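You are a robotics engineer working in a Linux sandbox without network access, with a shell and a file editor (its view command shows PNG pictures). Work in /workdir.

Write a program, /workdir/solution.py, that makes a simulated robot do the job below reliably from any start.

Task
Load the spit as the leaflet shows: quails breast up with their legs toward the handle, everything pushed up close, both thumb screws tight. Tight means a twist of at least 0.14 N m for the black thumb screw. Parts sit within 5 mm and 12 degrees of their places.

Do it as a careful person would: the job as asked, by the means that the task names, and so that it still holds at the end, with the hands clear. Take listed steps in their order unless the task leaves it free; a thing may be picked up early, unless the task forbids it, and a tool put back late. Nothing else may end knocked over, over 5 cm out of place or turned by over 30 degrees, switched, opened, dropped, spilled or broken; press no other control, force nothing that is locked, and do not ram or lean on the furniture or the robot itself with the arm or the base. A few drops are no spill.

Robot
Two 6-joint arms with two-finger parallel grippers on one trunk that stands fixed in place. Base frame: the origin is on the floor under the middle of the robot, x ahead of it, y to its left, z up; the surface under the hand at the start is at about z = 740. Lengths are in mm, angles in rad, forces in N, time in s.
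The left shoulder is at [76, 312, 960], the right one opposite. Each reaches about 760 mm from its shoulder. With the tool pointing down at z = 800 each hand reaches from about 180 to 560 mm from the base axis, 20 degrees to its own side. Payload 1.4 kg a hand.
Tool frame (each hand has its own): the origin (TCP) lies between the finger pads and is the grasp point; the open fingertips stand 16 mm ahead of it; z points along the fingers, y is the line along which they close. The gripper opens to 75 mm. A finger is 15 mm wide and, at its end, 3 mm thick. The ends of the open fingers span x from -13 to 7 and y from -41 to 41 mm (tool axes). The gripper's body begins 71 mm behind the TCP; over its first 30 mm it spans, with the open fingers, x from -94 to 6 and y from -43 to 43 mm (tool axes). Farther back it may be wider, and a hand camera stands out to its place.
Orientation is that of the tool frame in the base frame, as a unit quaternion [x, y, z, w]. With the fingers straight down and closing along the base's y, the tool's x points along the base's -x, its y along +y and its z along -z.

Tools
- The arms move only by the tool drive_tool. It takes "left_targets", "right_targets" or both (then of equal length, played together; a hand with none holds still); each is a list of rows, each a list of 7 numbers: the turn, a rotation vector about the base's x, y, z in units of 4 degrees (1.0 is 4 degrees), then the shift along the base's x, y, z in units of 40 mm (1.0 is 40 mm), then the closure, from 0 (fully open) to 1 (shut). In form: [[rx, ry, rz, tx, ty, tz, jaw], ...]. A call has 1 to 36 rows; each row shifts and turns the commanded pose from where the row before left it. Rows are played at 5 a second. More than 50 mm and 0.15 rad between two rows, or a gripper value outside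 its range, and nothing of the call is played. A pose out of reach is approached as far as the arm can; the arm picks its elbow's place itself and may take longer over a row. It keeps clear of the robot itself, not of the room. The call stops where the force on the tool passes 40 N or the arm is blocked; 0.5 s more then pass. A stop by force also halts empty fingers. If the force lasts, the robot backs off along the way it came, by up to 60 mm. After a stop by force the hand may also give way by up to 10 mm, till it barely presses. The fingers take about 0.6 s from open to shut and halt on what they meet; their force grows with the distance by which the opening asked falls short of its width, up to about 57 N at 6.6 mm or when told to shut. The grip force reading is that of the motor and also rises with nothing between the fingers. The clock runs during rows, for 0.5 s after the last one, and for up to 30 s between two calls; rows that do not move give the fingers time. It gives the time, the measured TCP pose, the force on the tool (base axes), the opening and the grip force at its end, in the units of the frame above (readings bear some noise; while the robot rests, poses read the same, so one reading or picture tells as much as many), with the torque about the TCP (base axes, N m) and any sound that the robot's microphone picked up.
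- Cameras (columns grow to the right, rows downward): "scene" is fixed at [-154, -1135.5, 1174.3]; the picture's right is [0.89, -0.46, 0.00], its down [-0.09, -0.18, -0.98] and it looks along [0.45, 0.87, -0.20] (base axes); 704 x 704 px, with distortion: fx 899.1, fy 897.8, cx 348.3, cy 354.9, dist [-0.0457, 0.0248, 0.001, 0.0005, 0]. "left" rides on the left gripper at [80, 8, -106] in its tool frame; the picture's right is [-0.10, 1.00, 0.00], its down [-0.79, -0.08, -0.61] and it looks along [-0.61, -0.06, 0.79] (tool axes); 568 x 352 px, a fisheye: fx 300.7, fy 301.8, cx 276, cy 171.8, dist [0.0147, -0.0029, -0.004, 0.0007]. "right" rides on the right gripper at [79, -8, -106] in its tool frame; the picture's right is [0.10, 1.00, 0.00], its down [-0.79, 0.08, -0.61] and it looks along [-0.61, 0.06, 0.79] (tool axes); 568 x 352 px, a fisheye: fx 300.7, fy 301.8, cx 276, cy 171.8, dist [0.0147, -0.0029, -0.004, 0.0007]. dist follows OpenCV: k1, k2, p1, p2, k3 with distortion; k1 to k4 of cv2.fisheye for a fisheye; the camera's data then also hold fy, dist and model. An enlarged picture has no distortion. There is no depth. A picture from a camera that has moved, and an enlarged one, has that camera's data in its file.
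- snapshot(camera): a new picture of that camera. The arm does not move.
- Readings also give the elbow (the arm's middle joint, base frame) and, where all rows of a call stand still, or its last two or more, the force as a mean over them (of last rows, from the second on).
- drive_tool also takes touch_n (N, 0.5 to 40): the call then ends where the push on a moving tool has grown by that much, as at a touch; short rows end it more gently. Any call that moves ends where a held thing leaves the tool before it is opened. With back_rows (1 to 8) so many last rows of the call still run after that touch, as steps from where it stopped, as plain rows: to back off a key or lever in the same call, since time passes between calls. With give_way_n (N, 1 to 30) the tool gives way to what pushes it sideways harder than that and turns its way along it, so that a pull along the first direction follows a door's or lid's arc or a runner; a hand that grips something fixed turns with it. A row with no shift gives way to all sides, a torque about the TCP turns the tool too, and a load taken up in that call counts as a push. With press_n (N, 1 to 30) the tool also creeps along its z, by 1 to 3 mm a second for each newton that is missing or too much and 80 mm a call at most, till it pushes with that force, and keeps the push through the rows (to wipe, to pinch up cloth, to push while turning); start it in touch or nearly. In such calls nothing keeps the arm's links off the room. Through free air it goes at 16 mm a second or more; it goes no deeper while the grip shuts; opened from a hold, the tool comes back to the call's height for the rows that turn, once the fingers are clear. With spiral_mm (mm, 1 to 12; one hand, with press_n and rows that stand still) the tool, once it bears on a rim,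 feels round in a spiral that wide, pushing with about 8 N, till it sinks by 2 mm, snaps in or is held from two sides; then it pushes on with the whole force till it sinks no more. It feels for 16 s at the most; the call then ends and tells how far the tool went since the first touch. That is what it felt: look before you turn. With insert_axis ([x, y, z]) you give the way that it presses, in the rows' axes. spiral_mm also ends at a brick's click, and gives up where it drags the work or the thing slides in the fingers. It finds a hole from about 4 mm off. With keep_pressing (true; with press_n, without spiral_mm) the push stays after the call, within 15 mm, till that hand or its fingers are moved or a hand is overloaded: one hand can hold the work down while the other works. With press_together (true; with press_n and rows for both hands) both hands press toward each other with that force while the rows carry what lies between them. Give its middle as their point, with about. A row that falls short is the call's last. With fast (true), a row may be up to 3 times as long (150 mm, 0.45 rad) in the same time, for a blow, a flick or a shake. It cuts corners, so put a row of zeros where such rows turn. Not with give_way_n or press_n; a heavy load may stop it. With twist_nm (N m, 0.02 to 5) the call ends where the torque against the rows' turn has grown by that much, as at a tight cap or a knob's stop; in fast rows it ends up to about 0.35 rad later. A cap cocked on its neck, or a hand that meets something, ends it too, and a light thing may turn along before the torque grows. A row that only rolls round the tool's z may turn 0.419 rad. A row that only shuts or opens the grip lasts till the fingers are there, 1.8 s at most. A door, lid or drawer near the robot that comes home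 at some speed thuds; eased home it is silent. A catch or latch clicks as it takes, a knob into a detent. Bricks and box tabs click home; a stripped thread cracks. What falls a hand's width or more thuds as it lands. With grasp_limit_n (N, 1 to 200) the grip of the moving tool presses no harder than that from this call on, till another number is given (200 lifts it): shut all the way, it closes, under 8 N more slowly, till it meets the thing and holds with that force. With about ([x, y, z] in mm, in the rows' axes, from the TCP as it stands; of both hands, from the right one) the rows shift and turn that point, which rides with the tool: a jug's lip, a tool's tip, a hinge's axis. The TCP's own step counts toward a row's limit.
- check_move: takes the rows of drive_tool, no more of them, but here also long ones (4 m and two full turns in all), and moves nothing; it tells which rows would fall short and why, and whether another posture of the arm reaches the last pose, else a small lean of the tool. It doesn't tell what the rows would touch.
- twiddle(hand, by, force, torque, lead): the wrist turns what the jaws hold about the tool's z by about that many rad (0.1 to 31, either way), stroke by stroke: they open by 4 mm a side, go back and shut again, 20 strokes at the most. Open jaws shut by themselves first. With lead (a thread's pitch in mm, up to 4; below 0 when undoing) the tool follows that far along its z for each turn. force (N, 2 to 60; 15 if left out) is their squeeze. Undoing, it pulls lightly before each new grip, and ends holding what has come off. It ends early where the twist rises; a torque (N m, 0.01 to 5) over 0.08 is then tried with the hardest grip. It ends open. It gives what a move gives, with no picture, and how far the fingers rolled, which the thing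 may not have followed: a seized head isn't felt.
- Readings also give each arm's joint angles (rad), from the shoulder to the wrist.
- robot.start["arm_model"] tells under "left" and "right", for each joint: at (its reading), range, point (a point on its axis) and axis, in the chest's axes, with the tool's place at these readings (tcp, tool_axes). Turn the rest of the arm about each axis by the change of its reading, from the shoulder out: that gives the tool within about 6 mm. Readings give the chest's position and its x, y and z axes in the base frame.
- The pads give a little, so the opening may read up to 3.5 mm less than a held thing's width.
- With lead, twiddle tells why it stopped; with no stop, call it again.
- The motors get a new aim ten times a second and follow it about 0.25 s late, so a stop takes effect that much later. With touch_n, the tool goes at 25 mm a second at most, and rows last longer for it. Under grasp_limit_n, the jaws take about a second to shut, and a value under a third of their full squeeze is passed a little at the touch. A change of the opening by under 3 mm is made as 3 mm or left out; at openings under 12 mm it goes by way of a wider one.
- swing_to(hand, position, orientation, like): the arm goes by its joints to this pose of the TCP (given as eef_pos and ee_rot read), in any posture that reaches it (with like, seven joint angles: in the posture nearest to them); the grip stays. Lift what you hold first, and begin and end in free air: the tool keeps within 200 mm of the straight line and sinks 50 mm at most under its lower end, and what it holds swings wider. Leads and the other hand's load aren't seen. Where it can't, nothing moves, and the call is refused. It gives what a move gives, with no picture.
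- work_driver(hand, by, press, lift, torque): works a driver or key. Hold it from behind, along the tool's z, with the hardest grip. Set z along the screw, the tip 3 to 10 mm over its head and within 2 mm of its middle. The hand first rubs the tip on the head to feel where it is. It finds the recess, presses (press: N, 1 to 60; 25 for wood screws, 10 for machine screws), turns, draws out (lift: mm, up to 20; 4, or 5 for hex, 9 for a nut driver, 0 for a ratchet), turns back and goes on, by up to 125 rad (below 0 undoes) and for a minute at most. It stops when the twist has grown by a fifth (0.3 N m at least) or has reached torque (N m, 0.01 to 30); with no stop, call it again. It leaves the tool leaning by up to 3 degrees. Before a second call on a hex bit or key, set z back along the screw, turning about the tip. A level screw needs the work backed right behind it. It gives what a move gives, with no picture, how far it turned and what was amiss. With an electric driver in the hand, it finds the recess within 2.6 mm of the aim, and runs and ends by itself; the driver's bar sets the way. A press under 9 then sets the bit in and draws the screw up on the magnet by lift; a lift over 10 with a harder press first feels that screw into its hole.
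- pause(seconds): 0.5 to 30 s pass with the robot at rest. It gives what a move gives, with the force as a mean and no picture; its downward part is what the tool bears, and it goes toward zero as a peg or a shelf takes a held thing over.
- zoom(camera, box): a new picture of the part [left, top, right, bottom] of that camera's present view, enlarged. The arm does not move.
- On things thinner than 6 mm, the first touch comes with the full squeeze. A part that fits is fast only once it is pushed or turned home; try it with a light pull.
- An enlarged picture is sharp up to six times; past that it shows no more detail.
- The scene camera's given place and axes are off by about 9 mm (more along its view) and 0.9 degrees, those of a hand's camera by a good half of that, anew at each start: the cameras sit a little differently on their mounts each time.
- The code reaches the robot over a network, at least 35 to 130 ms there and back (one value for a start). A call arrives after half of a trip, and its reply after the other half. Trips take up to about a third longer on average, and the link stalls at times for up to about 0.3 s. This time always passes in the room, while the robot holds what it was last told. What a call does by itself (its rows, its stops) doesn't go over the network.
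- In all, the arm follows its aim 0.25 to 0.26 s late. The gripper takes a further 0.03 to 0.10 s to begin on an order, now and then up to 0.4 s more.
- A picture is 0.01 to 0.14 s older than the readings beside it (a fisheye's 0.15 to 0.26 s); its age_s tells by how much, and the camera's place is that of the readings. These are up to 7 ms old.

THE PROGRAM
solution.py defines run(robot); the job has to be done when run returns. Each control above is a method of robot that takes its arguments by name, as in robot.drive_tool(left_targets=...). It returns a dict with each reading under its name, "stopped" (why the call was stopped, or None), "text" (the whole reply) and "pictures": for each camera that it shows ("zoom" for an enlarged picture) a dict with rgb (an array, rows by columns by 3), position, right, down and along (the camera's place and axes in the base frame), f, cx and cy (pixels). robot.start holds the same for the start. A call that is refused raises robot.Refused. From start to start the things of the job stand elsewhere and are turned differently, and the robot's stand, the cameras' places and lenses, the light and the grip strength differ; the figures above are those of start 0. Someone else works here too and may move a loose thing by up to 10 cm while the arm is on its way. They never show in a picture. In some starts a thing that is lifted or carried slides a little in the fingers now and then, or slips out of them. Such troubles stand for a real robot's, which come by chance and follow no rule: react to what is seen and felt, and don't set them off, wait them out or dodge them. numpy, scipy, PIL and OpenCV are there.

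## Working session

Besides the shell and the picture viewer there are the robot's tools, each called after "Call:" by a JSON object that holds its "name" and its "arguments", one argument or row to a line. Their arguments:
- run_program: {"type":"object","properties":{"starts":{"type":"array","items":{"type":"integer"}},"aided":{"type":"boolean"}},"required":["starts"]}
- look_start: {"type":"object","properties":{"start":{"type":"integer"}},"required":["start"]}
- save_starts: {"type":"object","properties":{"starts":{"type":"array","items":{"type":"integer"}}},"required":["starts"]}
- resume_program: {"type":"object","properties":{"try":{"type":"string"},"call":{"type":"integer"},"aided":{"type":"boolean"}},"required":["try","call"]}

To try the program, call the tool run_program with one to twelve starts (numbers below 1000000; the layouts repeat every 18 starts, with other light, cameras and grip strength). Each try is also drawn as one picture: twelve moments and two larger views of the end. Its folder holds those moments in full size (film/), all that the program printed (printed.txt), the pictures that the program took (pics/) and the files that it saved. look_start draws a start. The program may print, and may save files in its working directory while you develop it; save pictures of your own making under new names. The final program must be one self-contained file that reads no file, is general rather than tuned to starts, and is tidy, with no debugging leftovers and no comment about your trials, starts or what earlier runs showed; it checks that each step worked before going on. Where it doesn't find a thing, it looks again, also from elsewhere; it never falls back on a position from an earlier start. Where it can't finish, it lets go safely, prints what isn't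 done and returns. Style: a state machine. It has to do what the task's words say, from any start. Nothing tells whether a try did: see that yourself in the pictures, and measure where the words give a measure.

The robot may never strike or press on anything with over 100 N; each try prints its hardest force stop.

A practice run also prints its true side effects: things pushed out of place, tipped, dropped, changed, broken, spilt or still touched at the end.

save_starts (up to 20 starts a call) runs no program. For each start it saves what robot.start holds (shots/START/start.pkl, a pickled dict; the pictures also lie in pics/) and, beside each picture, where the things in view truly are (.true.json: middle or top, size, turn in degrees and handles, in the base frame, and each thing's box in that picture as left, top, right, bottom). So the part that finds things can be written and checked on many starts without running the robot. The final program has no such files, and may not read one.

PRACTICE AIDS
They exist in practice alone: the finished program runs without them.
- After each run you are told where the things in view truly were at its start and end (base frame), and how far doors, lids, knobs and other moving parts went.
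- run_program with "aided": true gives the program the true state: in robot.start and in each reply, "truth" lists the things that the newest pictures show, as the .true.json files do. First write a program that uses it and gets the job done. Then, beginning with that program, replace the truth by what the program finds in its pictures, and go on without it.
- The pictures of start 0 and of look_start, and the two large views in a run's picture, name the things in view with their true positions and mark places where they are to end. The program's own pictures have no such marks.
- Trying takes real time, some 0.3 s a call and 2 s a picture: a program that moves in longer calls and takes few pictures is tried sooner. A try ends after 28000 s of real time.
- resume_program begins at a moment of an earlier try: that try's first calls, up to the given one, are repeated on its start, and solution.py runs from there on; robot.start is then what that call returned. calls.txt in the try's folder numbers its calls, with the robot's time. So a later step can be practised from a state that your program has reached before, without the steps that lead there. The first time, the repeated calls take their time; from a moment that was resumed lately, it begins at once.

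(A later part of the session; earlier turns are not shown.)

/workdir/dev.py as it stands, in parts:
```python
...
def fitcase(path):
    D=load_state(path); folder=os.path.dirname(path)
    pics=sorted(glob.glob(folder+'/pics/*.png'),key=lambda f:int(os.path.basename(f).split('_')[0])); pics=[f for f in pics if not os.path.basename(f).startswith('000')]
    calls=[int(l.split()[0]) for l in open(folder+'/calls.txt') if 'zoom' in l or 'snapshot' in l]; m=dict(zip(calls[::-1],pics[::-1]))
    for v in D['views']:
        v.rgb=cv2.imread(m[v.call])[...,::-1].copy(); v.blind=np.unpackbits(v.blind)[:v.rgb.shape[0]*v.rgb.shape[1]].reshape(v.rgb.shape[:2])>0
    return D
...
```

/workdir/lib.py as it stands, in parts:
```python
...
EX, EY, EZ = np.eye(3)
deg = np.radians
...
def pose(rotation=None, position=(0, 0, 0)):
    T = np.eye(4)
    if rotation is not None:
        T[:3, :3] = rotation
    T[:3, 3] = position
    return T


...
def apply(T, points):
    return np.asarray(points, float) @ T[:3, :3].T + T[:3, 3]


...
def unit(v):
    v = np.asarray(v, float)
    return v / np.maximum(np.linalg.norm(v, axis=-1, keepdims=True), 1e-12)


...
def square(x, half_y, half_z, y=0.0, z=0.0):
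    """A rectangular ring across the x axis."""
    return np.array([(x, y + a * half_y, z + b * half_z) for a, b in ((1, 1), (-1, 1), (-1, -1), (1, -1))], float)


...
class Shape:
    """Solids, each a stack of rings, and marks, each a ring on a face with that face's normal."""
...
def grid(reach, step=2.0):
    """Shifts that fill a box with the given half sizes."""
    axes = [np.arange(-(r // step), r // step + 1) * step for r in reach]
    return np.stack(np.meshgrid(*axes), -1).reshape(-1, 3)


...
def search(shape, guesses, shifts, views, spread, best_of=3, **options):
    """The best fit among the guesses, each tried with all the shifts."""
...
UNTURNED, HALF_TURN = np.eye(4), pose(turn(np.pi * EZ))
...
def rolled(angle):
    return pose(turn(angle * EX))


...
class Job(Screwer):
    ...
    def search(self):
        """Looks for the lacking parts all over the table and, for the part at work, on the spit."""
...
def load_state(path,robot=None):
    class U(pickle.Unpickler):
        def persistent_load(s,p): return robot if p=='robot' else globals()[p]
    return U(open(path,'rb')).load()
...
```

```bash
cd /workdir && ./S 054 36 543 1600 170 "observe\|last_look\|transfer" | head -190
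```

```text
 543   took right bearing 23.3 [-0.0 16.2 17.6] x[-0.0 45.3 -35.1] z[0.0 -35.1 -45.3]
 546   check_hold bearing 0.75 [468.4 41.9 779.0] y-120.9 r[-0.1 0.3 -0.2] d[-0.0 -2.0 1.6] TRUE [471, 44, 778] y59 t1
 547 STATE mount bearing
 551   check_hold bearing 0.74 [531.0 -126.7 818.0] y90.5 r[-0.1 0.2 0.0] d[0.1 -0.9 -0.3] TRUE [535, -126, 818] y-90 t44
 563   slide right 22.4/32.0 r[-1.2 -0.1 -0.5] d[-0.1 -1.1 -0.1] 23.3
 570   slide right 7.5/17.0 r[-0.8 0.4 -1.0] d[0.0 -1.9 -0.0] 23.3
 577   slide right 8.1/17.0 r[-1.7 -0.0 -1.4] d[-0.7 -2.4 -0.1] 23.3
 585   slide right 8.2/17.0 r[-1.1 0.1 -0.9] d[-0.2 -1.8 -0.0] 23.3
 593   slide right 8.0/17.0 r[-1.3 -0.2 -1.2] d[-1.1 -2.1 -1.1] 23.3
 600   slide right 9.0/17.0 r[-2.0 0.1 -0.9] d[1.8 -2.3 0.8] 23.3
 602   slide right 29.0/29.5 r[-0.2 1.1 0.2] d[-4.3 -0.0 -4.0] 23.3
 606   check_hold bearing 0.77 [532.8 -128.8 817.3] y89.9 r[-0.2 0.1 -0.3] d[-0.0 0.1 -2.2] TRUE [537, -128, 817] y-90 t44
 615   slide right 23.5/32.0 r[-0.5 0.2 -0.4] d[-0.2 -0.7 0.8] 23.3
 622   slide right 7.6/17.0 r[-1.0 -0.1 -1.0] d[0.0 -1.6 -0.1] 23.3
 629   slide right 7.3/17.0 r[-0.7 0.3 -0.7] d[-0.1 -1.2 -0.2] 23.3
 635   slide right 6.2/17.0 r[-0.9 -0.4 -0.2] d[0.8 -1.6 0.3] 23.3
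 642   slide right 7.7/17.0 r[-1.6 -0.3 -0.9] d[-0.2 -2.7 -0.8] 23.3
 650   slide right 8.7/17.0 r[-1.3 0.2 -0.3] d[0.8 -1.4 -0.2] 23.3
 652   slide right 31.0/30.5 r[-0.3 0.6 0.4] d[-2.4 -0.0 -4.1] 23.3
 656   check_hold bearing 0.78 [533.8 -127.9 819.9] y90.2 r[-0.1 0.1 -0.2] d[0.0 0.0 -1.9] TRUE [537, -127, 819] y-90 t43
 665   slide right 22.6/32.0 r[-0.8 0.1 -0.7] d[0.9 -1.1 -2.8] 23.3
 671   slide right 7.0/17.0 r[-1.1 -0.0 -0.5] d[0.8 -1.8 0.5] 23.3
 678   slide right 8.0/17.0 r[-1.7 0.2 -1.6] d[-0.4 -2.9 -0.7] 23.3
 685   slide right 7.9/17.0 r[-0.9 -0.1 -0.9] d[0.1 -1.9 -1.0] 23.3
 692   slide right 7.5/17.0 r[-1.5 -0.0 -1.0] d[0.6 -3.1 -0.3] 23.3
 699   slide right 8.0/17.0 r[-0.7 -0.3 -0.3] d[0.6 -1.3 -0.3] 23.3
 701   slide right 32.4/30.1 r[-0.5 0.8 0.3] d[-4.5 -0.0 -5.2] 23.3
 702 TROUBLE Trouble the bearing does not go onto the rod 'mount', 'thread']
 702 STATE recover bearing
 715   slide right 15.7/19.0 r[-0.1 0.1 -0.1] d[1.0 0.1 0.0] 23.3
 715   let_go bearing [295.1 -65.7 -66.2] x[49.1 -29.5 -1.3] z[-19.4 -34.3 41.6]
 729 STATE clear bearing
 729 STATE fetch bearing
 747   took right bearing 31.0 [3.9 6.6 11.9] x[52.2 -11.4 -20.6] z[-23.6 -25.2 -45.8]
 756   slide right 7.3/9.0 r[0.1 -0.1 -0.0] d[0.6 0.4 0.0] 31.0
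 756   let_go bearing [574.1 -29.9 -66.7] x[-0.1 -56.2 11.2] z[-40.2 8.1 40.0]
 776   settle miss 3.5 r[0.0 0.5 0.0] d[-2.9 -0.6 -1.5] take
 778   took right bearing 23.6 [-0.0 13.9 19.2] x[-0.0 49.1 -29.5] z[0.0 -29.5 -49.1]
 781   check_hold bearing 0.77 [499.3 -234.9 773.8] y179.4 r[0.0 -0.6 0.7] d[0.6 -1.7 2.3] TRUE [503, -234, 773] y-1 t1
 782 STATE mount bearing
 786   check_hold bearing 0.77 [534.5 -125.4 822.3] y90.4 r[0.1 -0.1 0.2] d[0.1 -0.4 -0.0] TRUE [538, -126, 823] y-89 t44
 798   slide right 22.5/32.0 r[-1.4 -0.2 -0.6] d[1.6 -1.0 -1.0] 23.6
 805   slide right 5.6/17.0 r[-1.0 -0.2 -0.4] d[0.7 -1.4 0.1] 23.6
 812   slide right 6.6/17.0 r[-0.9 -0.2 -0.5] d[-0.1 -2.1 -0.4] 23.6
 819   slide right 6.7/17.0 r[-0.9 -0.2 -0.5] d[0.7 -1.5 -0.7] 23.6
 827   slide right 8.6/17.0 r[-1.6 -0.0 -1.2] d[-0.1 -1.7 0.1] 23.6
 834   slide right 8.6/17.0 r[-1.3 0.1 -0.6] d[1.5 -2.0 -0.5] 23.6
 836   slide right 31.0/29.8 r[-0.3 0.6 -0.0] d[-0.2 -0.0 -3.0] 23.6
 840   check_hold bearing 0.77 [532.7 -129.5 818.3] y90.3 r[-0.1 0.2 -0.0] d[-0.0 0.7 -1.6] TRUE [535, -128, 818] y-90 t44
 851   slide right 23.0/32.0 r[-0.7 -0.4 -0.4] d[0.8 -0.7 -0.3] 23.6
 858   slide right 7.4/17.0 r[-1.1 0.2 -0.5] d[0.2 -1.9 -0.3] 23.6
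 866   slide right 7.5/17.0 r[-1.0 -0.2 -0.9] d[0.2 -1.8 -0.3] 23.6
 873   slide right 6.8/17.0 r[-0.5 0.3 -0.6] d[0.9 -1.8 -0.7] 23.6
 880   slide right 8.4/17.0 r[-1.3 -0.1 -1.0] d[-0.6 -1.5 -0.1] 23.6
 887   slide right 9.0/17.0 r[-1.1 0.2 -0.3] d[1.2 -2.1 -1.2] 23.6
 889   slide right 29.5/30.2 r[-0.1 0.5 -0.1] d[-0.3 -0.0 -2.4] 23.6
 893   check_hold bearing 0.78 [534.3 -128.1 820.2] y90.2 r[-0.1 0.2 -0.1] d[-0.0 0.2 -1.4] TRUE [536, -128, 820] y-90 t44
 898   settle miss 3.1 r[-0.3 0.8 0.0] d[-1.5 0.4 -2.3] thread
 905   slide right 22.8/32.0 r[-1.1 0.4 -1.0] d[2.6 -3.4 -3.7] 23.6
 912   slide right 8.1/17.0 r[-2.0 0.2 -1.0] d[-0.4 -2.4 -1.5] 23.6
 919   slide right 6.4/17.0 r[-1.1 -0.3 -1.0] d[1.0 -2.8 0.1] 23.6
 926   slide right 8.5/17.0 r[-1.8 0.2 -0.9] d[0.3 -2.7 -1.2] 23.6
 933   slide right 8.7/17.0 r[-1.6 -0.2 -1.5] d[-0.3 -2.4 0.1] 23.6
 940   slide right 8.9/17.0 r[-1.2 0.3 -0.1] d[0.6 -1.6 -2.7] 23.6
 942   slide right 31.0/30.7 r[0.1 0.2 -0.1] d[-1.1 -0.0 -0.4] 23.6
 943 TROUBLE Trouble the bearing does not go onto the rod 'mount', 'thread']
 943 STATE recover bearing
 953   slide right 17.8/19.0 r[0.1 -0.2 -0.0] d[1.1 0.9 0.0] 23.6
 953   let_go bearing [571.7 -32.1 -69.6] x[-0.4 -57.3 -0.5] z[-39.6 -0.1 41.5]
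 968 STATE clear bearing
 968 STATE fetch bearing
 982   took right bearing 23.8 [0.0 19.2 13.9] x[0.0 -29.5 49.1] z[0.0 -49.1 -29.5]
 985   check_hold bearing 0.86 [502.2 -236.1 773.1] y-179.7 r[0.0 -0.9 0.5] d[-0.1 -0.2 -0.3] TRUE [504, -235, 773] y0 t1
 986 STATE mount bearing
 990   check_hold bearing 0.80 [533.1 -126.7 821.7] y-90.0 r[-0.0 -0.6 0.2] d[0.1 0.1 0.1] TRUE [536, -127, 822] y90 t41
 995   settle miss 3.3 r[-0.5 0.6 -0.1] d[-2.5 2.5 -1.8] thread
1001   slide right 22.5/32.0 r[-0.6 -0.4 -0.6] d[2.2 -1.8 -0.2] 23.8
1008   slide right 7.7/17.0 r[-1.0 0.2 -0.6] d[-0.3 -1.9 -1.5] 23.8
1015   slide right 7.7/17.0 r[-1.1 -0.1 -0.7] d[0.5 -1.2 0.4] 23.8
1022   slide right 8.0/17.0 r[-0.8 0.3 -0.5] d[1.0 -1.9 -0.8] 23.8
1030   slide right 8.5/17.0 r[-1.1 0.8 -0.7] d[-0.6 -1.8 -0.7] 23.8
1037   slide right 8.0/17.0 r[-1.2 -0.0 -0.5] d[1.8 -1.1 -0.0] 23.8
1039   slide right 29.1/30.2 r[-0.1 0.3 -0.0] d[-0.6 -0.0 -1.2] 23.8
1043   check_hold bearing 0.80 [533.0 -126.6 820.2] y-89.5 r[-0.0 0.2 0.2] d[0.0 -1.7 0.9] TRUE [536, -127, 821] y91 t42
1054   slide right 22.8/32.0 r[-0.4 -0.4 -0.4] d[1.4 -0.8 0.4] 23.8
1060   slide right 6.2/17.0 r[-0.6 -0.2 -0.2] d[0.5 -1.6 -0.4] 23.8
1067   slide right 6.9/17.0 r[-0.7 -0.1 -0.8] d[1.0 -2.5 0.2] 23.8
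1074   slide right 8.5/17.0 r[-1.3 0.6 -0.7] d[0.7 -1.9 -1.0] 23.8
1081   slide right 6.9/17.0 r[-1.4 -0.1 -0.8] d[0.1 -1.9 0.1] 23.8
1088   slide right 8.2/17.0 r[-1.2 -0.5 -0.5] d[1.0 -1.7 -1.1] 23.6
1090   slide right 30.0/29.9 r[-0.1 0.2 -0.1] d[-0.3 -0.0 -2.2] 23.6
1094   check_hold bearing 0.81 [534.2 -127.7 821.1] y-89.8 r[-0.0 0.1 0.2] d[0.1 -1.6 0.9] TRUE [536, -127, 821] y91 t41
1102   slide right 21.3/32.0 r[-0.6 0.1 -0.4] d[2.0 -0.8 -3.5] 23.6
1109   slide right 7.9/17.0 r[-2.1 -0.2 -1.4] d[0.4 -2.8 -0.6] 23.6
1116   slide right 7.5/17.0 r[-1.3 0.2 -0.7] d[-0.2 -1.5 -0.1] 23.6
1123   slide right 7.6/17.0 r[-1.3 0.0 -1.0] d[1.3 -1.4 -0.5] 23.6
1130   slide right 8.2/17.0 r[-1.5 0.4 -0.9] d[0.2 -2.7 -0.3] 23.6
1137   slide right 7.2/17.0 r[-0.8 -0.3 -0.1] d[0.9 -1.5 -0.7] 23.6
1141   slide right 28.0/29.2 r[0.2 -0.5 0.0] d[2.8 0.2 2.3] 23.6
1142 TROUBLE Trouble the bearing does not go onto the rod 'mount', 'thread']
1142 STATE recover bearing
1151   slide right 17.3/19.0 r[0.1 -0.2 -0.1] d[1.5 -0.8 0.0] 23.6
1151   let_go bearing [575.8 -29.3 -69.1] x[0.1 -57.3 0.0] z[-42.7 -0.1 38.2]
1166 STATE clear bearing
1166 STATE fetch bearing
1183   took right bearing 23.8 [-0.0 19.9 13.2] x[-0.0 35.6 -44.9] z[0.0 -44.9 -35.6]
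1186   check_hold bearing 0.87 [509.3 -233.3 781.0] y-179.2 r[0.0 0.0 0.2] d[0.1 -0.6 0.6] TRUE [513, -233, 781] y1 t0
1187 STATE mount bearing
1191   check_hold bearing 0.78 [530.8 -129.4 818.6] y90.3 r[-0.1 -0.0 0.0] d[0.0 -0.3 -0.2] TRUE [534, -129, 818] y-90 t42
1200   slide right 23.7/32.0 r[-1.3 -0.1 -1.1] d[0.5 -2.1 -0.8] 23.8
1206   slide right 6.7/17.0 r[-0.9 0.3 -0.7] d[0.3 -2.0 0.0] 23.8
1212   slide right 6.4/17.0 r[-0.6 0.0 -0.7] d[0.1 -1.5 -0.3] 23.8
1219   slide right 9.9/17.0 r[-2.2 0.4 -1.0] d[0.8 -2.7 0.3] 23.8
1226   slide right 10.1/17.0 r[-0.6 -0.5 -0.2] d[1.3 -1.3 -0.2] 23.8
1228   slide right 33.0/32.3 r[-0.1 0.1 0.2] d[-2.0 0.0 1.2] 23.8
1232   check_hold bearing 0.76 [532.1 -129.3 818.0] y89.8 r[-0.1 -0.1 -0.2] d[-0.0 0.3 -2.1] TRUE [535, -128, 818] y-90 t41
1240   slide right 22.8/32.0 r[-1.2 -0.1 -0.9] d[0.8 -0.6 1.8] 23.8
1246   slide right 6.4/17.0 r[-0.6 -0.1 -0.9] d[-0.2 -1.9 -0.3] 23.8
1253   slide right 8.3/17.0 r[-1.0 0.4 -0.7] d[0.4 -1.9 0.3] 23.8
1260   slide right 8.7/17.0 r[-1.6 -0.4 -1.2] d[1.6 -2.3 0.2] 23.8
1267   slide right 9.3/17.0 r[-0.4 -0.1 -0.4] d[1.1 -1.2 -0.0] 23.8
1269   slide right 31.7/31.6 r[-0.0 0.3 -0.1] d[-0.6 -0.0 -0.7] 23.8
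1273   check_hold bearing 0.78 [533.1 -128.6 819.3] y90.1 r[0.0 0.0 -0.1] d[0.0 0.3 -2.7] TRUE [536, -128, 819] y-90 t41
1284   slide right 23.6/32.0 r[-0.9 0.6 -0.6] d[0.2 -0.3 -2.9] 23.8
1291   slide right 7.6/17.0 r[-1.0 0.4 -1.1] d[0.0 -1.5 -0.3] 23.8
1298   slide right 6.8/17.0 r[-0.7 -0.1 -0.5] d[0.7 -1.4 0.4] 23.8
1305   slide right 9.3/17.0 r[-1.2 0.7 -0.7] d[0.7 -1.4 0.3] 23.8
1314   slide right 12.4/17.0 r[-1.5 -0.2 -0.4] d[0.4 -2.0 -0.9] 23.8
1316   slide right 33.8/33.5 r[-0.2 0.3 -0.3] d[0.7 0.0 -0.2] 23.8
1317 TROUBLE Trouble the bearing does not go onto the rod 'mount', 'thread']
1317 STATE recover bearing
1326   slide right 17.0/19.0 r[-0.0 -0.0 -0.1] d[0.1 0.0 0.0] 23.8
1326   let_go bearing [572.0 -29.0 -67.4] x[0.4 -57.3 0.1] z[-38.3 -0.2 42.6]
1341 STATE clear bearing
1341 STATE fetch bearing
1356   took right bearing 23.8 [0.0 21.4 8.7] x[0.0 -16.9 54.7] z[0.0 -54.7 -16.9]
1359   check_hold bearing 0.82 [510.0 -232.9 773.8] y177.5 r[-0.2 -0.7 0.3] d[-0.9 -0.6 -0.7] TRUE [513, -232, 773] y-3 t1
1360 STATE mount bearing
1364   check_hold bearing 0.72 [532.0 -128.2 819.7] y-89.8 r[-0.0 -0.2 0.1] d[0.0 -0.1 -0.1] TRUE [535, -128, 820] y90 t47
1371   slide right 9.5/32.0 r[-0.9 0.3 0.0] d[-2.4 -0.7 1.4] 23.8
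1372   slide right 14.1/15.2 r[-0.1 -0.1 0.1] d[-0.9 0.0 0.7] 23.8
1376   check_hold bearing 0.72 [534.1 -128.5 822.0] y-89.7 r[0.2 0.1 -0.0] d[-0.0 -1.0 0.3] TRUE [537, -129, 822] y90 t47
1386   slide right 22.1/32.0 r[-0.9 -0.6 -0.1] d[1.3 -0.4 -0.9] 23.8
1393   slide right 7.8/17.0 r[-1.7 0.0 -0.6] d[0.0 -2.2 -0.6] 23.8
1400   slide right 6.3/17.0 r[-0.4 -0.0 -0.2] d[0.4 -1.3 -0.8] 23.8
1407   slide right 8.8/17.0 r[-1.7 0.0 -1.2] d[0.1 -2.3 -0.3] 23.8
1414   slide right 10.2/17.0 r[-1.3 0.2 -0.8] d[0.5 -3.3 -1.0] 23.8
1416   slide right 29.8/30.2 r[-0.3 1.1 0.1] d[-4.5 -0.0 -3.0] 23.8
1420   check_hold bearing 0.74 [533.4 -128.2 821.6] y-89.4 r[0.1 0.2 0.0] d[-0.1 -0.9 0.1] TRUE [535, -129, 822] y90 t47
1429   slide right 22.2/32.0 r[-1.1 -0.1 -0.2] d[2.2 -1.0 -4.4] 23.8
1436   slide right 8.1/17.0 r[-1.9 0.8 -0.5] d[-0.3 -1.8 -1.6] 23.8
1443   slide right 6.4/17.0 r[-0.4 -0.2 -0.3] d[0.6 -1.7 0.1] 23.8
1450   slide right 8.0/17.0 r[-0.7 0.1 -0.8] d[-0.0 -1.9 -1.2] 23.8
1458   slide right 11.3/17.0 r[-1.0 0.2 -0.9] d[0.2 -1.8 -0.6] 23.8
1460   slide right 33.0/32.8 r[-0.3 0.9 0.3] d[-3.9 -0.0 -3.2] 23.8
1461 TROUBLE Trouble the bearing does not go onto the rod 'mount', 'thread']
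1461 STATE recover bearing
1471   slide right 16.0/19.0 r[0.1 -0.4 0.1] d[1.1 0.1 0.0] 23.8
1471   let_go bearing [574.2 -21.3 -69.4] x[-2.5 -57.2 -0.2] z[-38.8 1.5 42.1]
1486 STATE clear bearing
1486 STATE fetch bearing
1501   settle miss 3.8 r[-0.0 -0.0 0.1] d[2.4 0.5 2.8] take
1504   took right bearing 23.8 [0.0 13.2 19.9] x[0.0 -44.9 35.6] z[0.0 -35.6 -44.9]
1507   check_hold bearing 0.88 [510.2 -235.3 772.8] y177.5 r[-0.0 0.8 -0.2] d[-1.4 0.6 0.1] TRUE [513, -234, 772] y-3 t1
1508 STATE mount bearing
1512   check_hold bearing 0.76 [531.8 -127.6 820.9] y-89.4 r[0.0 0.3 -0.0] d[-0.0 -0.1 0.3] TRUE [535, -127, 821] y91 t43
1522   slide right 23.3/32.0 r[-1.4 0.0 -0.9] d[1.7 -1.2 0.8] 23.8
1528   slide right 6.5/17.0 r[-0.7 0.1 -0.7] d[0.7 -3.1 0.1] 23.8
1535   slide right 6.9/17.0 r[-0.8 -0.2 -0.5] d[-0.5 -1.8 -0.7] 23.8
1542   slide right 7.5/17.0 r[-1.0 0.1 -0.2] d[1.6 -1.6 0.9] 23.8
1549   slide right 10.4/17.0 r[-1.0 -0.1 -0.6] d[1.0 -1.9 -0.1] 23.8
1551   slide right 31.0/31.9 r[-0.2 0.5 0.1] d[-1.3 -0.0 -0.4] 23.8
1555   check_hold bearing 0.78 [534.2 -127.4 819.2] y-90.1 r[-0.0 -0.3 0.2] d[0.1 -2.9 0.5] TRUE [537, -127, 819] y90 t42
1564   slide right 22.4/32.0 r[-0.6 -0.8 -1.1] d[0.7 -0.8 1.3] 23.8
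1572   slide right 8.4/17.0 r[-1.9 -0.0 -1.5] d[0.1 -3.1 -0.2] 23.8
1579   slide right 8.2/17.0 r[-1.2 0.6 -0.8] d[0.3 -1.7 0.0] 23.8
1586   slide right 8.5/17.0 r[-1.4 0.4 -0.7] d[0.6 -1.6 -0.7] 23.8
1593   slide right 11.1/17.0 r[-1.4 0.1 -0.5] d[1.3 -1.9 -0.4] 23.8
1595   slide right 31.7/32.4 r[-0.2 0.5 0.2] d[-1.5 -0.0 0.4] 23.8
1599   check_hold bearing 0.78 [535.1 -126.5 819.9] y-89.6 r[-0.1 -0.0 -0.0] d[-0.0 -2.0 0.0] TRUE [538, -126, 820] y90 t41
```

```bash
cd /workdir && grep -n "BEARING\|SOCKET\|HANDLE" -A2 src/d_shapes.py | cut -c1-170; cat mj.py mp.py dev.py; python mj.py 054_start36:451:735
```

```text
124:BEARING = Shape([lathe([(-11.8, 16), (-6, 16), (-4, 13.5), (4, 13.5), (6, 16), (11.8, 16)], 24)], hole_rims(11.8, 6.5))
125-END_FORK = Shape([block((-11, -14, -11), (11, 14, 11)), upright(lathe([(11, 7), (21, 7)])),
126-                  tine(11, 46, 10.5), tine(11, 46, -10.5)],
--
131:HANDLE = Shape([lathe([(-50, 14.4), (-34, 14.4)], 8), lathe([(-34, 14.1), (45, 14.1), (50, 11)], 8)],
132-               [(square(-50, 6.5, 6.5), -EX)], spacing=4)
133:SOCKET = Shape([], [(square(-50, 6.2, 6.2), -EX)], spacing=0.7)
134-QUAIL = Fleshy([lathe([(-47, 19), (-35, 27), (22, 27), (47, 13)], 10) + 5.5 * EZ], [
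135-    [(-35.6, 14.5, 4.4, 7.2), (-23, 7.6, 0.8, 17.4), (0.1, 4.5, -2, 15.8), (27, 1.1, -6.8, 12.2)],           # flank
import cv2,sys,glob,numpy as np
ims=[]
for a in sys.argv[1:]:
    run,*calls=a.split(':')
    for c in calls:
        for f in sorted(glob.glob(f'/workdir/runs/{run}/f{int(c):04d}_*.jpg')):
            im=cv2.imread(f)
            for k in range(im.shape[1]//400):
                t=im[:,400*k:400*k+400].copy(); cv2.putText(t,f'{run[-3:]} {c}',(5,20),0,.6,(0,255,255),2); ims.append(t)
n=4; ims+=[ims[0]*0]*(-len(ims)%n)
cv2.imwrite('/workdir/v/a.png',np.vstack([np.hstack(ims[i:i+n]) for i in range(0,len(ims),n)]))
import cv2,sys,glob,os,numpy as np
def raw(run):
    folder='/workdir/runs/'+run
    pics=sorted(glob.glob(folder+'/pics/*.png'),key=lambda f:int(os.path.basename(f).split('_')[0])); pics=[f for f in pics if not os.path.basename(f).startswith('000')]
    calls=[int(l.split()[0]) for l in open(folder+'/calls.txt') if 'zoom' in l or 'snapshot' in l]; return dict(zip(calls[::-1],pics[::-1]))
if __name__=='__main__':
    ims=[]; S=int(os.environ.get('S',450))
    for a in sys.argv[1:]:
        run,*calls=a.split(':'); m=raw(run)
        for c in calls:
            c=max(k for k in m if k<=int(c)); im=cv2.imread(m[c]); h,w=im.shape[:2]
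            if w>1.2*h: im=im[:,(w-h)//2:(w+h)//2]
            t=cv2.resize(im,(S,S),interpolation=cv2.INTER_AREA); cv2.putText(t,f'{run[-3:]} {c}',(5,20),0,.6,(0,255,255),2); ims.append(t)
    n=min(len(ims),int(os.environ.get('N',4))); ims+=[ims[0]*0]*(-len(ims)%n)
    cv2.imwrite('/workdir/v/a.png',np.vstack([np.hstack(ims[i:i+n]) for i in range(0,len(ims),n)]))
import os; os.environ.setdefault('OMP_NUM_THREADS','1')
from lib import *
import pickle,mont,sys,time
np.set_printoptions(precision=1,suppress=True,linewidth=220)
def V(d):
    v=View.__new__(View); v.__dict__.update(d); v._slopes={}; v.maps={}; return v
def tri(eyes,rays):
    A=np.eye(3)-rays[:,:,None]*rays[:,None,:]
    p=np.linalg.solve(A.sum(0),(A@eyes[...,None]).sum(0))[:,0]
    return p,norm((A@(p-eyes)[...,None])[...,0])
def load(run): return pickle.load(open(f'/workdir/runs/{run}/out.pkl','rb'))
def ip(u): return tuple(int(round(x)) for x in u)
class Fake: pass
def arms_of(D):
    rb=Fake(); rb.start=D['start']; arms=[Arm(rb,'left',1),Arm(rb,'right',-1)]
    for a in arms: a.calibration=D['cal'][a.name]
    return arms
def draw(v,items,scale=1):
    im=cv2.resize(v.rgb[...,::-1],None,fx=scale,fy=scale,interpolation=cv2.INTER_CUBIC)
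    for shape,T in items:
        p,u,n=edges_in_view(shape,T,v)
        for a in u: cv2.circle(im,ip((a+.5)*scale*8-4),8,(0,0,255),-1,cv2.LINE_AA,3)
    return im
def flat(p,yaw): return pose(turn([0,0,yaw]),p)
def yawof(T): return np.degrees(np.arctan2(T[1,0],T[0,0]))
def fit_each(shape,T,vs,spread):
    """fit per view shifts by moving each camera sideways"""
    out=[]
    for v in vs:
        Ti,f=fit(shape,T,[v],[1e-3]*3+[6,6,6],spans=(6,6,4,2.5,1.5,1,.8),view_slack=.01)
        d=Ti[:3,3]-T[:3,3]; ray=unit(T[:3,3]-v.eye); out.append(((d-ray*(d@ray)),d@ray,f))
    return out
def edge_score(shape,T,vs):
    tot=0;n=0
    for v in vs:
        Ti,_=fit(shape,T,[v],[.01]*3+[2,2,2],spans=(1.5,.8,.6),view_slack=.01)
        p,u,nn=edges_in_view(shape,Ti,v); s=v.scale(T[:3,3]); o,c=edge_offsets(v,u,nn,1.0*s)
        tot+=(c*np.exp(-(o/s/.35)**2)).sum(); n+=len(o)
    return tot/n
def tune(make,p,sets,step=.5,rounds=2):
    p=dict(p); sc=lambda p:np.mean([edge_score(make(**p),T,vs) for T,vs in sets]); best=sc(p)
    for r in range(rounds):
        for k in p:
            for s in (step,-step):
                while True:
                    q=dict(p); q[k]+=s; v=sc(q)
                    if v<=best: break
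                    p,best=q,v
        print(round(best,3),p,flush=True); step/=2
    return p

import glob
def fitcase(path):
    D=load_state(path); folder=os.path.dirname(path)
    pics=sorted(glob.glob(folder+'/pics/*.png'),key=lambda f:int(os.path.basename(f).split('_')[0])); pics=[f for f in pics if not os.path.basename(f).startswith('000')]
    calls=[int(l.split()[0]) for l in open(folder+'/calls.txt') if 'zoom' in l or 'snapshot' in l]; m=dict(zip(calls[::-1],pics[::-1]))
    for v in D['views']:
        v.rgb=cv2.imread(m[v.call])[...,::-1].copy(); v.blind=np.unpackbits(v.blind)[:v.rgb.shape[0]*v.rgb.shape[1]].reshape(v.rgb.shape[:2])>0
    return D
def job_at(t):
    f=min(glob.glob('/workdir/state/*.pkl')+glob.glob('/workdir/old/state043/*.pkl'),key=lambda f:abs(float(os.path.basename(f).split('_')[0])-t)); return load_state(f)[1][0]
def jobs(run):
    out={}
    for l in open(f'/workdir/runs/{run}/log.txt'):
        if ' CHECK ' in l:
            w=l.split(); c=int(w[w.index('call')+1]); t=float(w[-1])
            for f in glob.glob('/workdir/state/%.1f_*.pkl'%t):
                k,(j,s)=load_state(f)
                if k==c: out[c]=(j,s)
    return out
```

View /workdir/v/a.png

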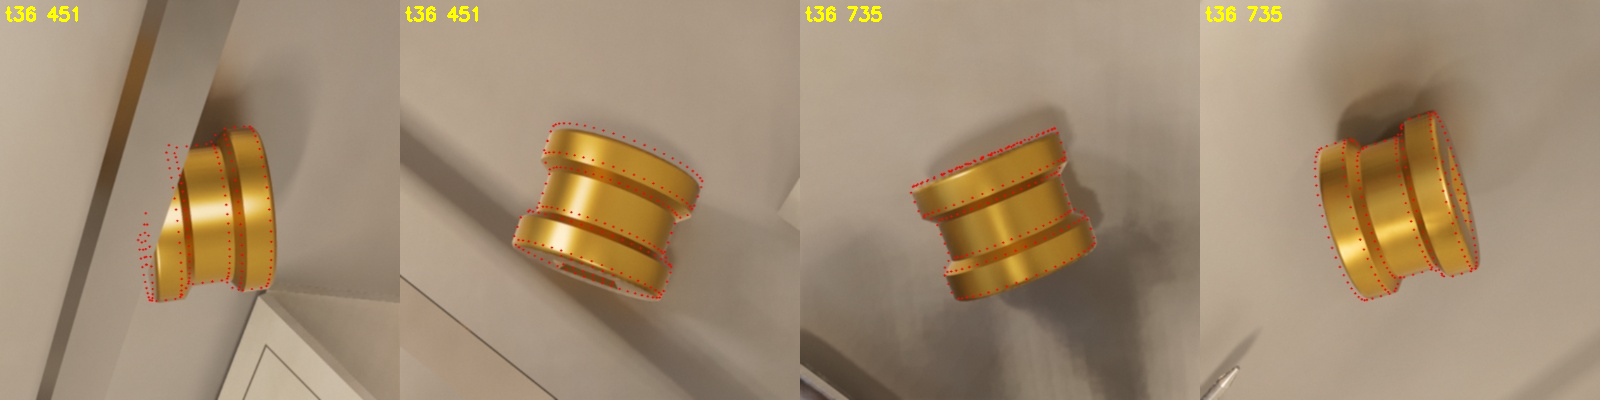

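```bash
cd /workdir && cat > t65.py <<'E'
from dev import *
import re
S={h:Shape([], [(square(0, h, h), -EX)], spacing=0.7) for h in (5.8,6.2,6.6)}
rows=[]
for f in sorted(glob.glob('runs/05[04]_*/f*_observe_be.pkl')+glob.glob('runs/05[04]_*/f*_last_look_be.pkl')+glob.glob('runs/05[04]_*/f*_fit_at_spot_be.pkl')):
    D=load_state(f)
    if D['f']<.55 or not D['truth']: continue
    t=int(D['truth'].split('t')[-1])
    if t not in (0,45,90): continue
    T=D['T']; roll=np.arctan2(T[2,1],T[2,2]); T=T@rolled(-roll+deg(t))
    ok=[(k,fl) for k,v in enumerate(D['views']) for fl in (UNTURNED,HALF_TURN) if unit(apply(T@fl,-11.8*EX)-v.eye)@(T@fl)[:3,0]>.28]
    if not ok: continue
    D=fitcase(f)
    for k,fl in ok:
        v=D['views'][k]; M=T@fl@pose(None,-11.8*EX)
        r=[[search(S[h],[M@rolled(a)],grid([0,2,2],.5)@M[:3,:3].T,[v],(.04,.01,.01,1,1,1),spans=(1.2,.8,.6),view_slack=.05)[1] for a in (0,np.pi/4)] for h in S]
        rows.append((unit(M[:3,3]-v.eye)@M[:3,0],f[5:22],np.array(r).ravel()*100))
for r in sorted(rows,key=lambda r:r[0]): print('%.2f'%r[0],r[1],r[2].round())
E
timeout 500 python t65.py | tail -70
```

```text
0.29 054_start32/f0303 [48. 34. 86. 37. 89. 32.]
0.31 050_start30/f0214 [57. 35. 77. 31. 98. 27.]
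0.32 050_start24/f0178 [47. 19. 72. 19. 92. 22.]
0.32 054_start33/f0240 [50. 21. 66. 14. 99. 13.]
0.32 054_start36/f0478 [52. 32. 69. 31. 87. 29.]
0.33 050_start24/f0120 [70. 30. 73. 26. 90. 23.]
0.34 050_start23/f0284 [41. 18. 80. 19. 92. 23.]
0.34 054_start36/f1492 [53. 17. 95. 17. 93. 19.]
0.34 054_start36/f1485 [51. 21. 96. 16. 94. 20.]
0.34 054_start19/f0157 [63. 17. 76. 21. 82. 20.]
0.34 054_start36/f1347 [52. 26. 95. 24. 97. 23.]
0.34 054_start36/f0376 [60. 18. 89. 18. 84. 18.]
0.35 050_start26/f0231 [52. 13. 78. 16. 91. 14.]
0.35 054_start36/f0767 [52. 14. 56. 11. 93. 14.]
0.35 054_start36/f1485 [51. 15. 80. 20. 86. 18.]
0.35 054_start36/f1492 [46. 18. 79. 17. 89. 18.]
0.35 054_start36/f0482 [48. 20. 97. 20. 95. 19.]
0.35 050_start34/f0101 [44. 25. 74. 19. 83. 19.]
0.36 054_start36/f1340 [52. 20. 98. 21. 97. 18.]
0.36 054_start36/f0503 [ 51.  13. 100.  11.  97.  17.]
0.37 050_start24/f0178 [48. 13. 72. 16. 96. 15.]
0.39 054_start53/f0562 [52. 26. 74. 24. 95. 23.]
0.42 054_start41/f0298 [50. 14. 52. 16. 94. 19.]
0.43 050_start31/f0262 [49. 20. 46. 18. 94. 15.]
0.44 054_start33/f0159 [45.  7. 86. 10. 85. 13.]
0.46 054_start36/f1347 [47. 11. 45.  8. 88. 14.]
0.49 050_start45/f0459 [43.  7. 62.  8. 84. 10.]
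0.49 050_start28/f0129 [49.  9. 72.  8. 88.  6.]
0.50 050_start26/f0231 [51.  4. 68.  8. 96.  6.]
0.50 050_start24/f0204 [46. 12. 22. 14. 81. 16.]
0.50 054_start48/f0411 [58. 16. 51. 17. 91. 18.]
0.50 054_start36/f0767 [49.  8. 48. 12. 85. 14.]
0.51 050_start35/f0429 [53.  9. 52. 13. 98.  9.]
0.53 054_start42/f0186 [50. 13. 47. 11. 84.  8.]
0.53 054_start36/f0728 [51. 13. 75. 13. 91.  9.]
0.53 054_start49/f0838 [58. 16. 52. 14. 91.  8.]
0.53 050_start31/f0238 [56.  9. 69. 10. 88.  9.]
0.54 054_start36/f0503 [50.  8. 69.  6. 98.  9.]
0.54 050_start29/f0244 [67. 18. 51. 19. 94. 16.]
0.55 050_start35/f0458 [52. 10. 76. 11. 88. 11.]
0.55 054_start21/f0427 [54.  7. 50. 10. 98.  9.]
0.55 054_start36/f0533 [67.  9. 55.  9. 97. 10.]
0.55 050_start26/f0119 [32. 10. 53. 10. 90.  9.]
0.55 054_start36/f1165 [67. 12. 56. 11. 97.  9.]
0.55 054_start63/f0508 [58. 15. 75. 11. 98. 13.]
0.56 054_start36/f1340 [68.  9. 56. 13. 88.  7.]
0.56 054_start36/f0376 [48. 12. 79.  5. 92.  8.]
0.56 050_start34/f0253 [56. 17. 52. 12. 87. 13.]
0.56 050_start20/f0184 [53. 11. 57. 10. 96. 13.]
0.58 050_start22/f0200 [67.  7. 50.  7. 97.  6.]
0.58 054_start36/f1172 [68.  9. 56.  9. 98. 11.]
0.59 054_start25/f0166 [57. 10. 51.  7. 99.  5.]
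0.59 050_start28/f0238 [63. 12. 57.  6. 96.  9.]
0.59 054_start19/f0184 [34. 20. 55. 15. 93. 19.]
0.60 054_start49/f0864 [52. 14. 53. 12. 96. 13.]
0.60 054_start42/f0212 [56. 11. 58. 13. 91. 16.]
0.60 054_start36/f0967 [48. 15. 59. 11. 82. 10.]
0.60 050_start24/f0120 [51.  9. 52.  5. 81.  5.]
0.60 054_start32/f0332 [54. 22. 57. 20. 82. 18.]
0.60 050_start22/f0228 [49.  5. 51.  6. 88.  6.]
0.60 050_start34/f0277 [55. 11. 64. 15. 98. 11.]
0.61 050_start20/f0158 [52. 14. 53. 15. 99. 13.]
0.61 054_start36/f0974 [45. 11. 56.  9. 90. 12.]
0.62 050_start23/f0139 [51.  6. 57. 11. 70.  9.]
0.74 054_start36/f0740 [41. 10. 65.  9. 98.  9.]
0.85 054_start36/f0456 [50. 13. 51. 12. 81. 11.]
```

```bash
cd /workdir && sed -e 's/_be.pkl/_ha.pkl/g; s/(5.8,6.2,6.6)/(6.2,6.4,6.6)/; s/-11.8\*EX/-50*EX/g; s/for fl in (UNTURNED,HALF_TURN)/for fl in (UNTURNED,)/; s/(0,45,90)/(0,45,90,135,180)/' t65.py > t66.py; timeout 500 python t66.py | awk 'NR%2==0' | tail -60
```

```text
0.29 054_start53/f1788 [54. 19. 58. 19. 78. 18.]
0.32 050_start35/f1272 [20. 19. 23. 17. 24. 15.]
0.33 054_start53/f0488 [40. 17. 39. 16. 25. 15.]
0.36 054_start53/f0294 [39. 31. 32. 33. 34. 41.]
0.37 050_start35/f0350 [66. 32. 67. 28. 66. 24.]
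0.38 054_start33/f1078 [69. 16. 76. 25. 69. 32.]
0.43 054_start32/f1203 [71. 20. 73. 23. 62. 27.]
0.45 054_start32/f1229 [78. 16. 77. 13. 64. 17.]
0.45 054_start53/f1428 [62.  9. 78.  8. 75.  8.]
0.46 054_start53/f1488 [72. 22. 85. 19. 84. 20.]
0.47 054_start53/f1456 [67. 15. 51. 12. 65. 15.]
0.51 050_start26/f1092 [59. 16. 86.  8. 83. 10.]
0.67 054_start53/f1541 [65.  3. 88.  7. 80.  6.]
0.70 050_start31/f1125 [70.  5. 93.  3. 72.  6.]
0.88 050_start26/f1096 [48.  5. 93.  5. 89.  5.]
```

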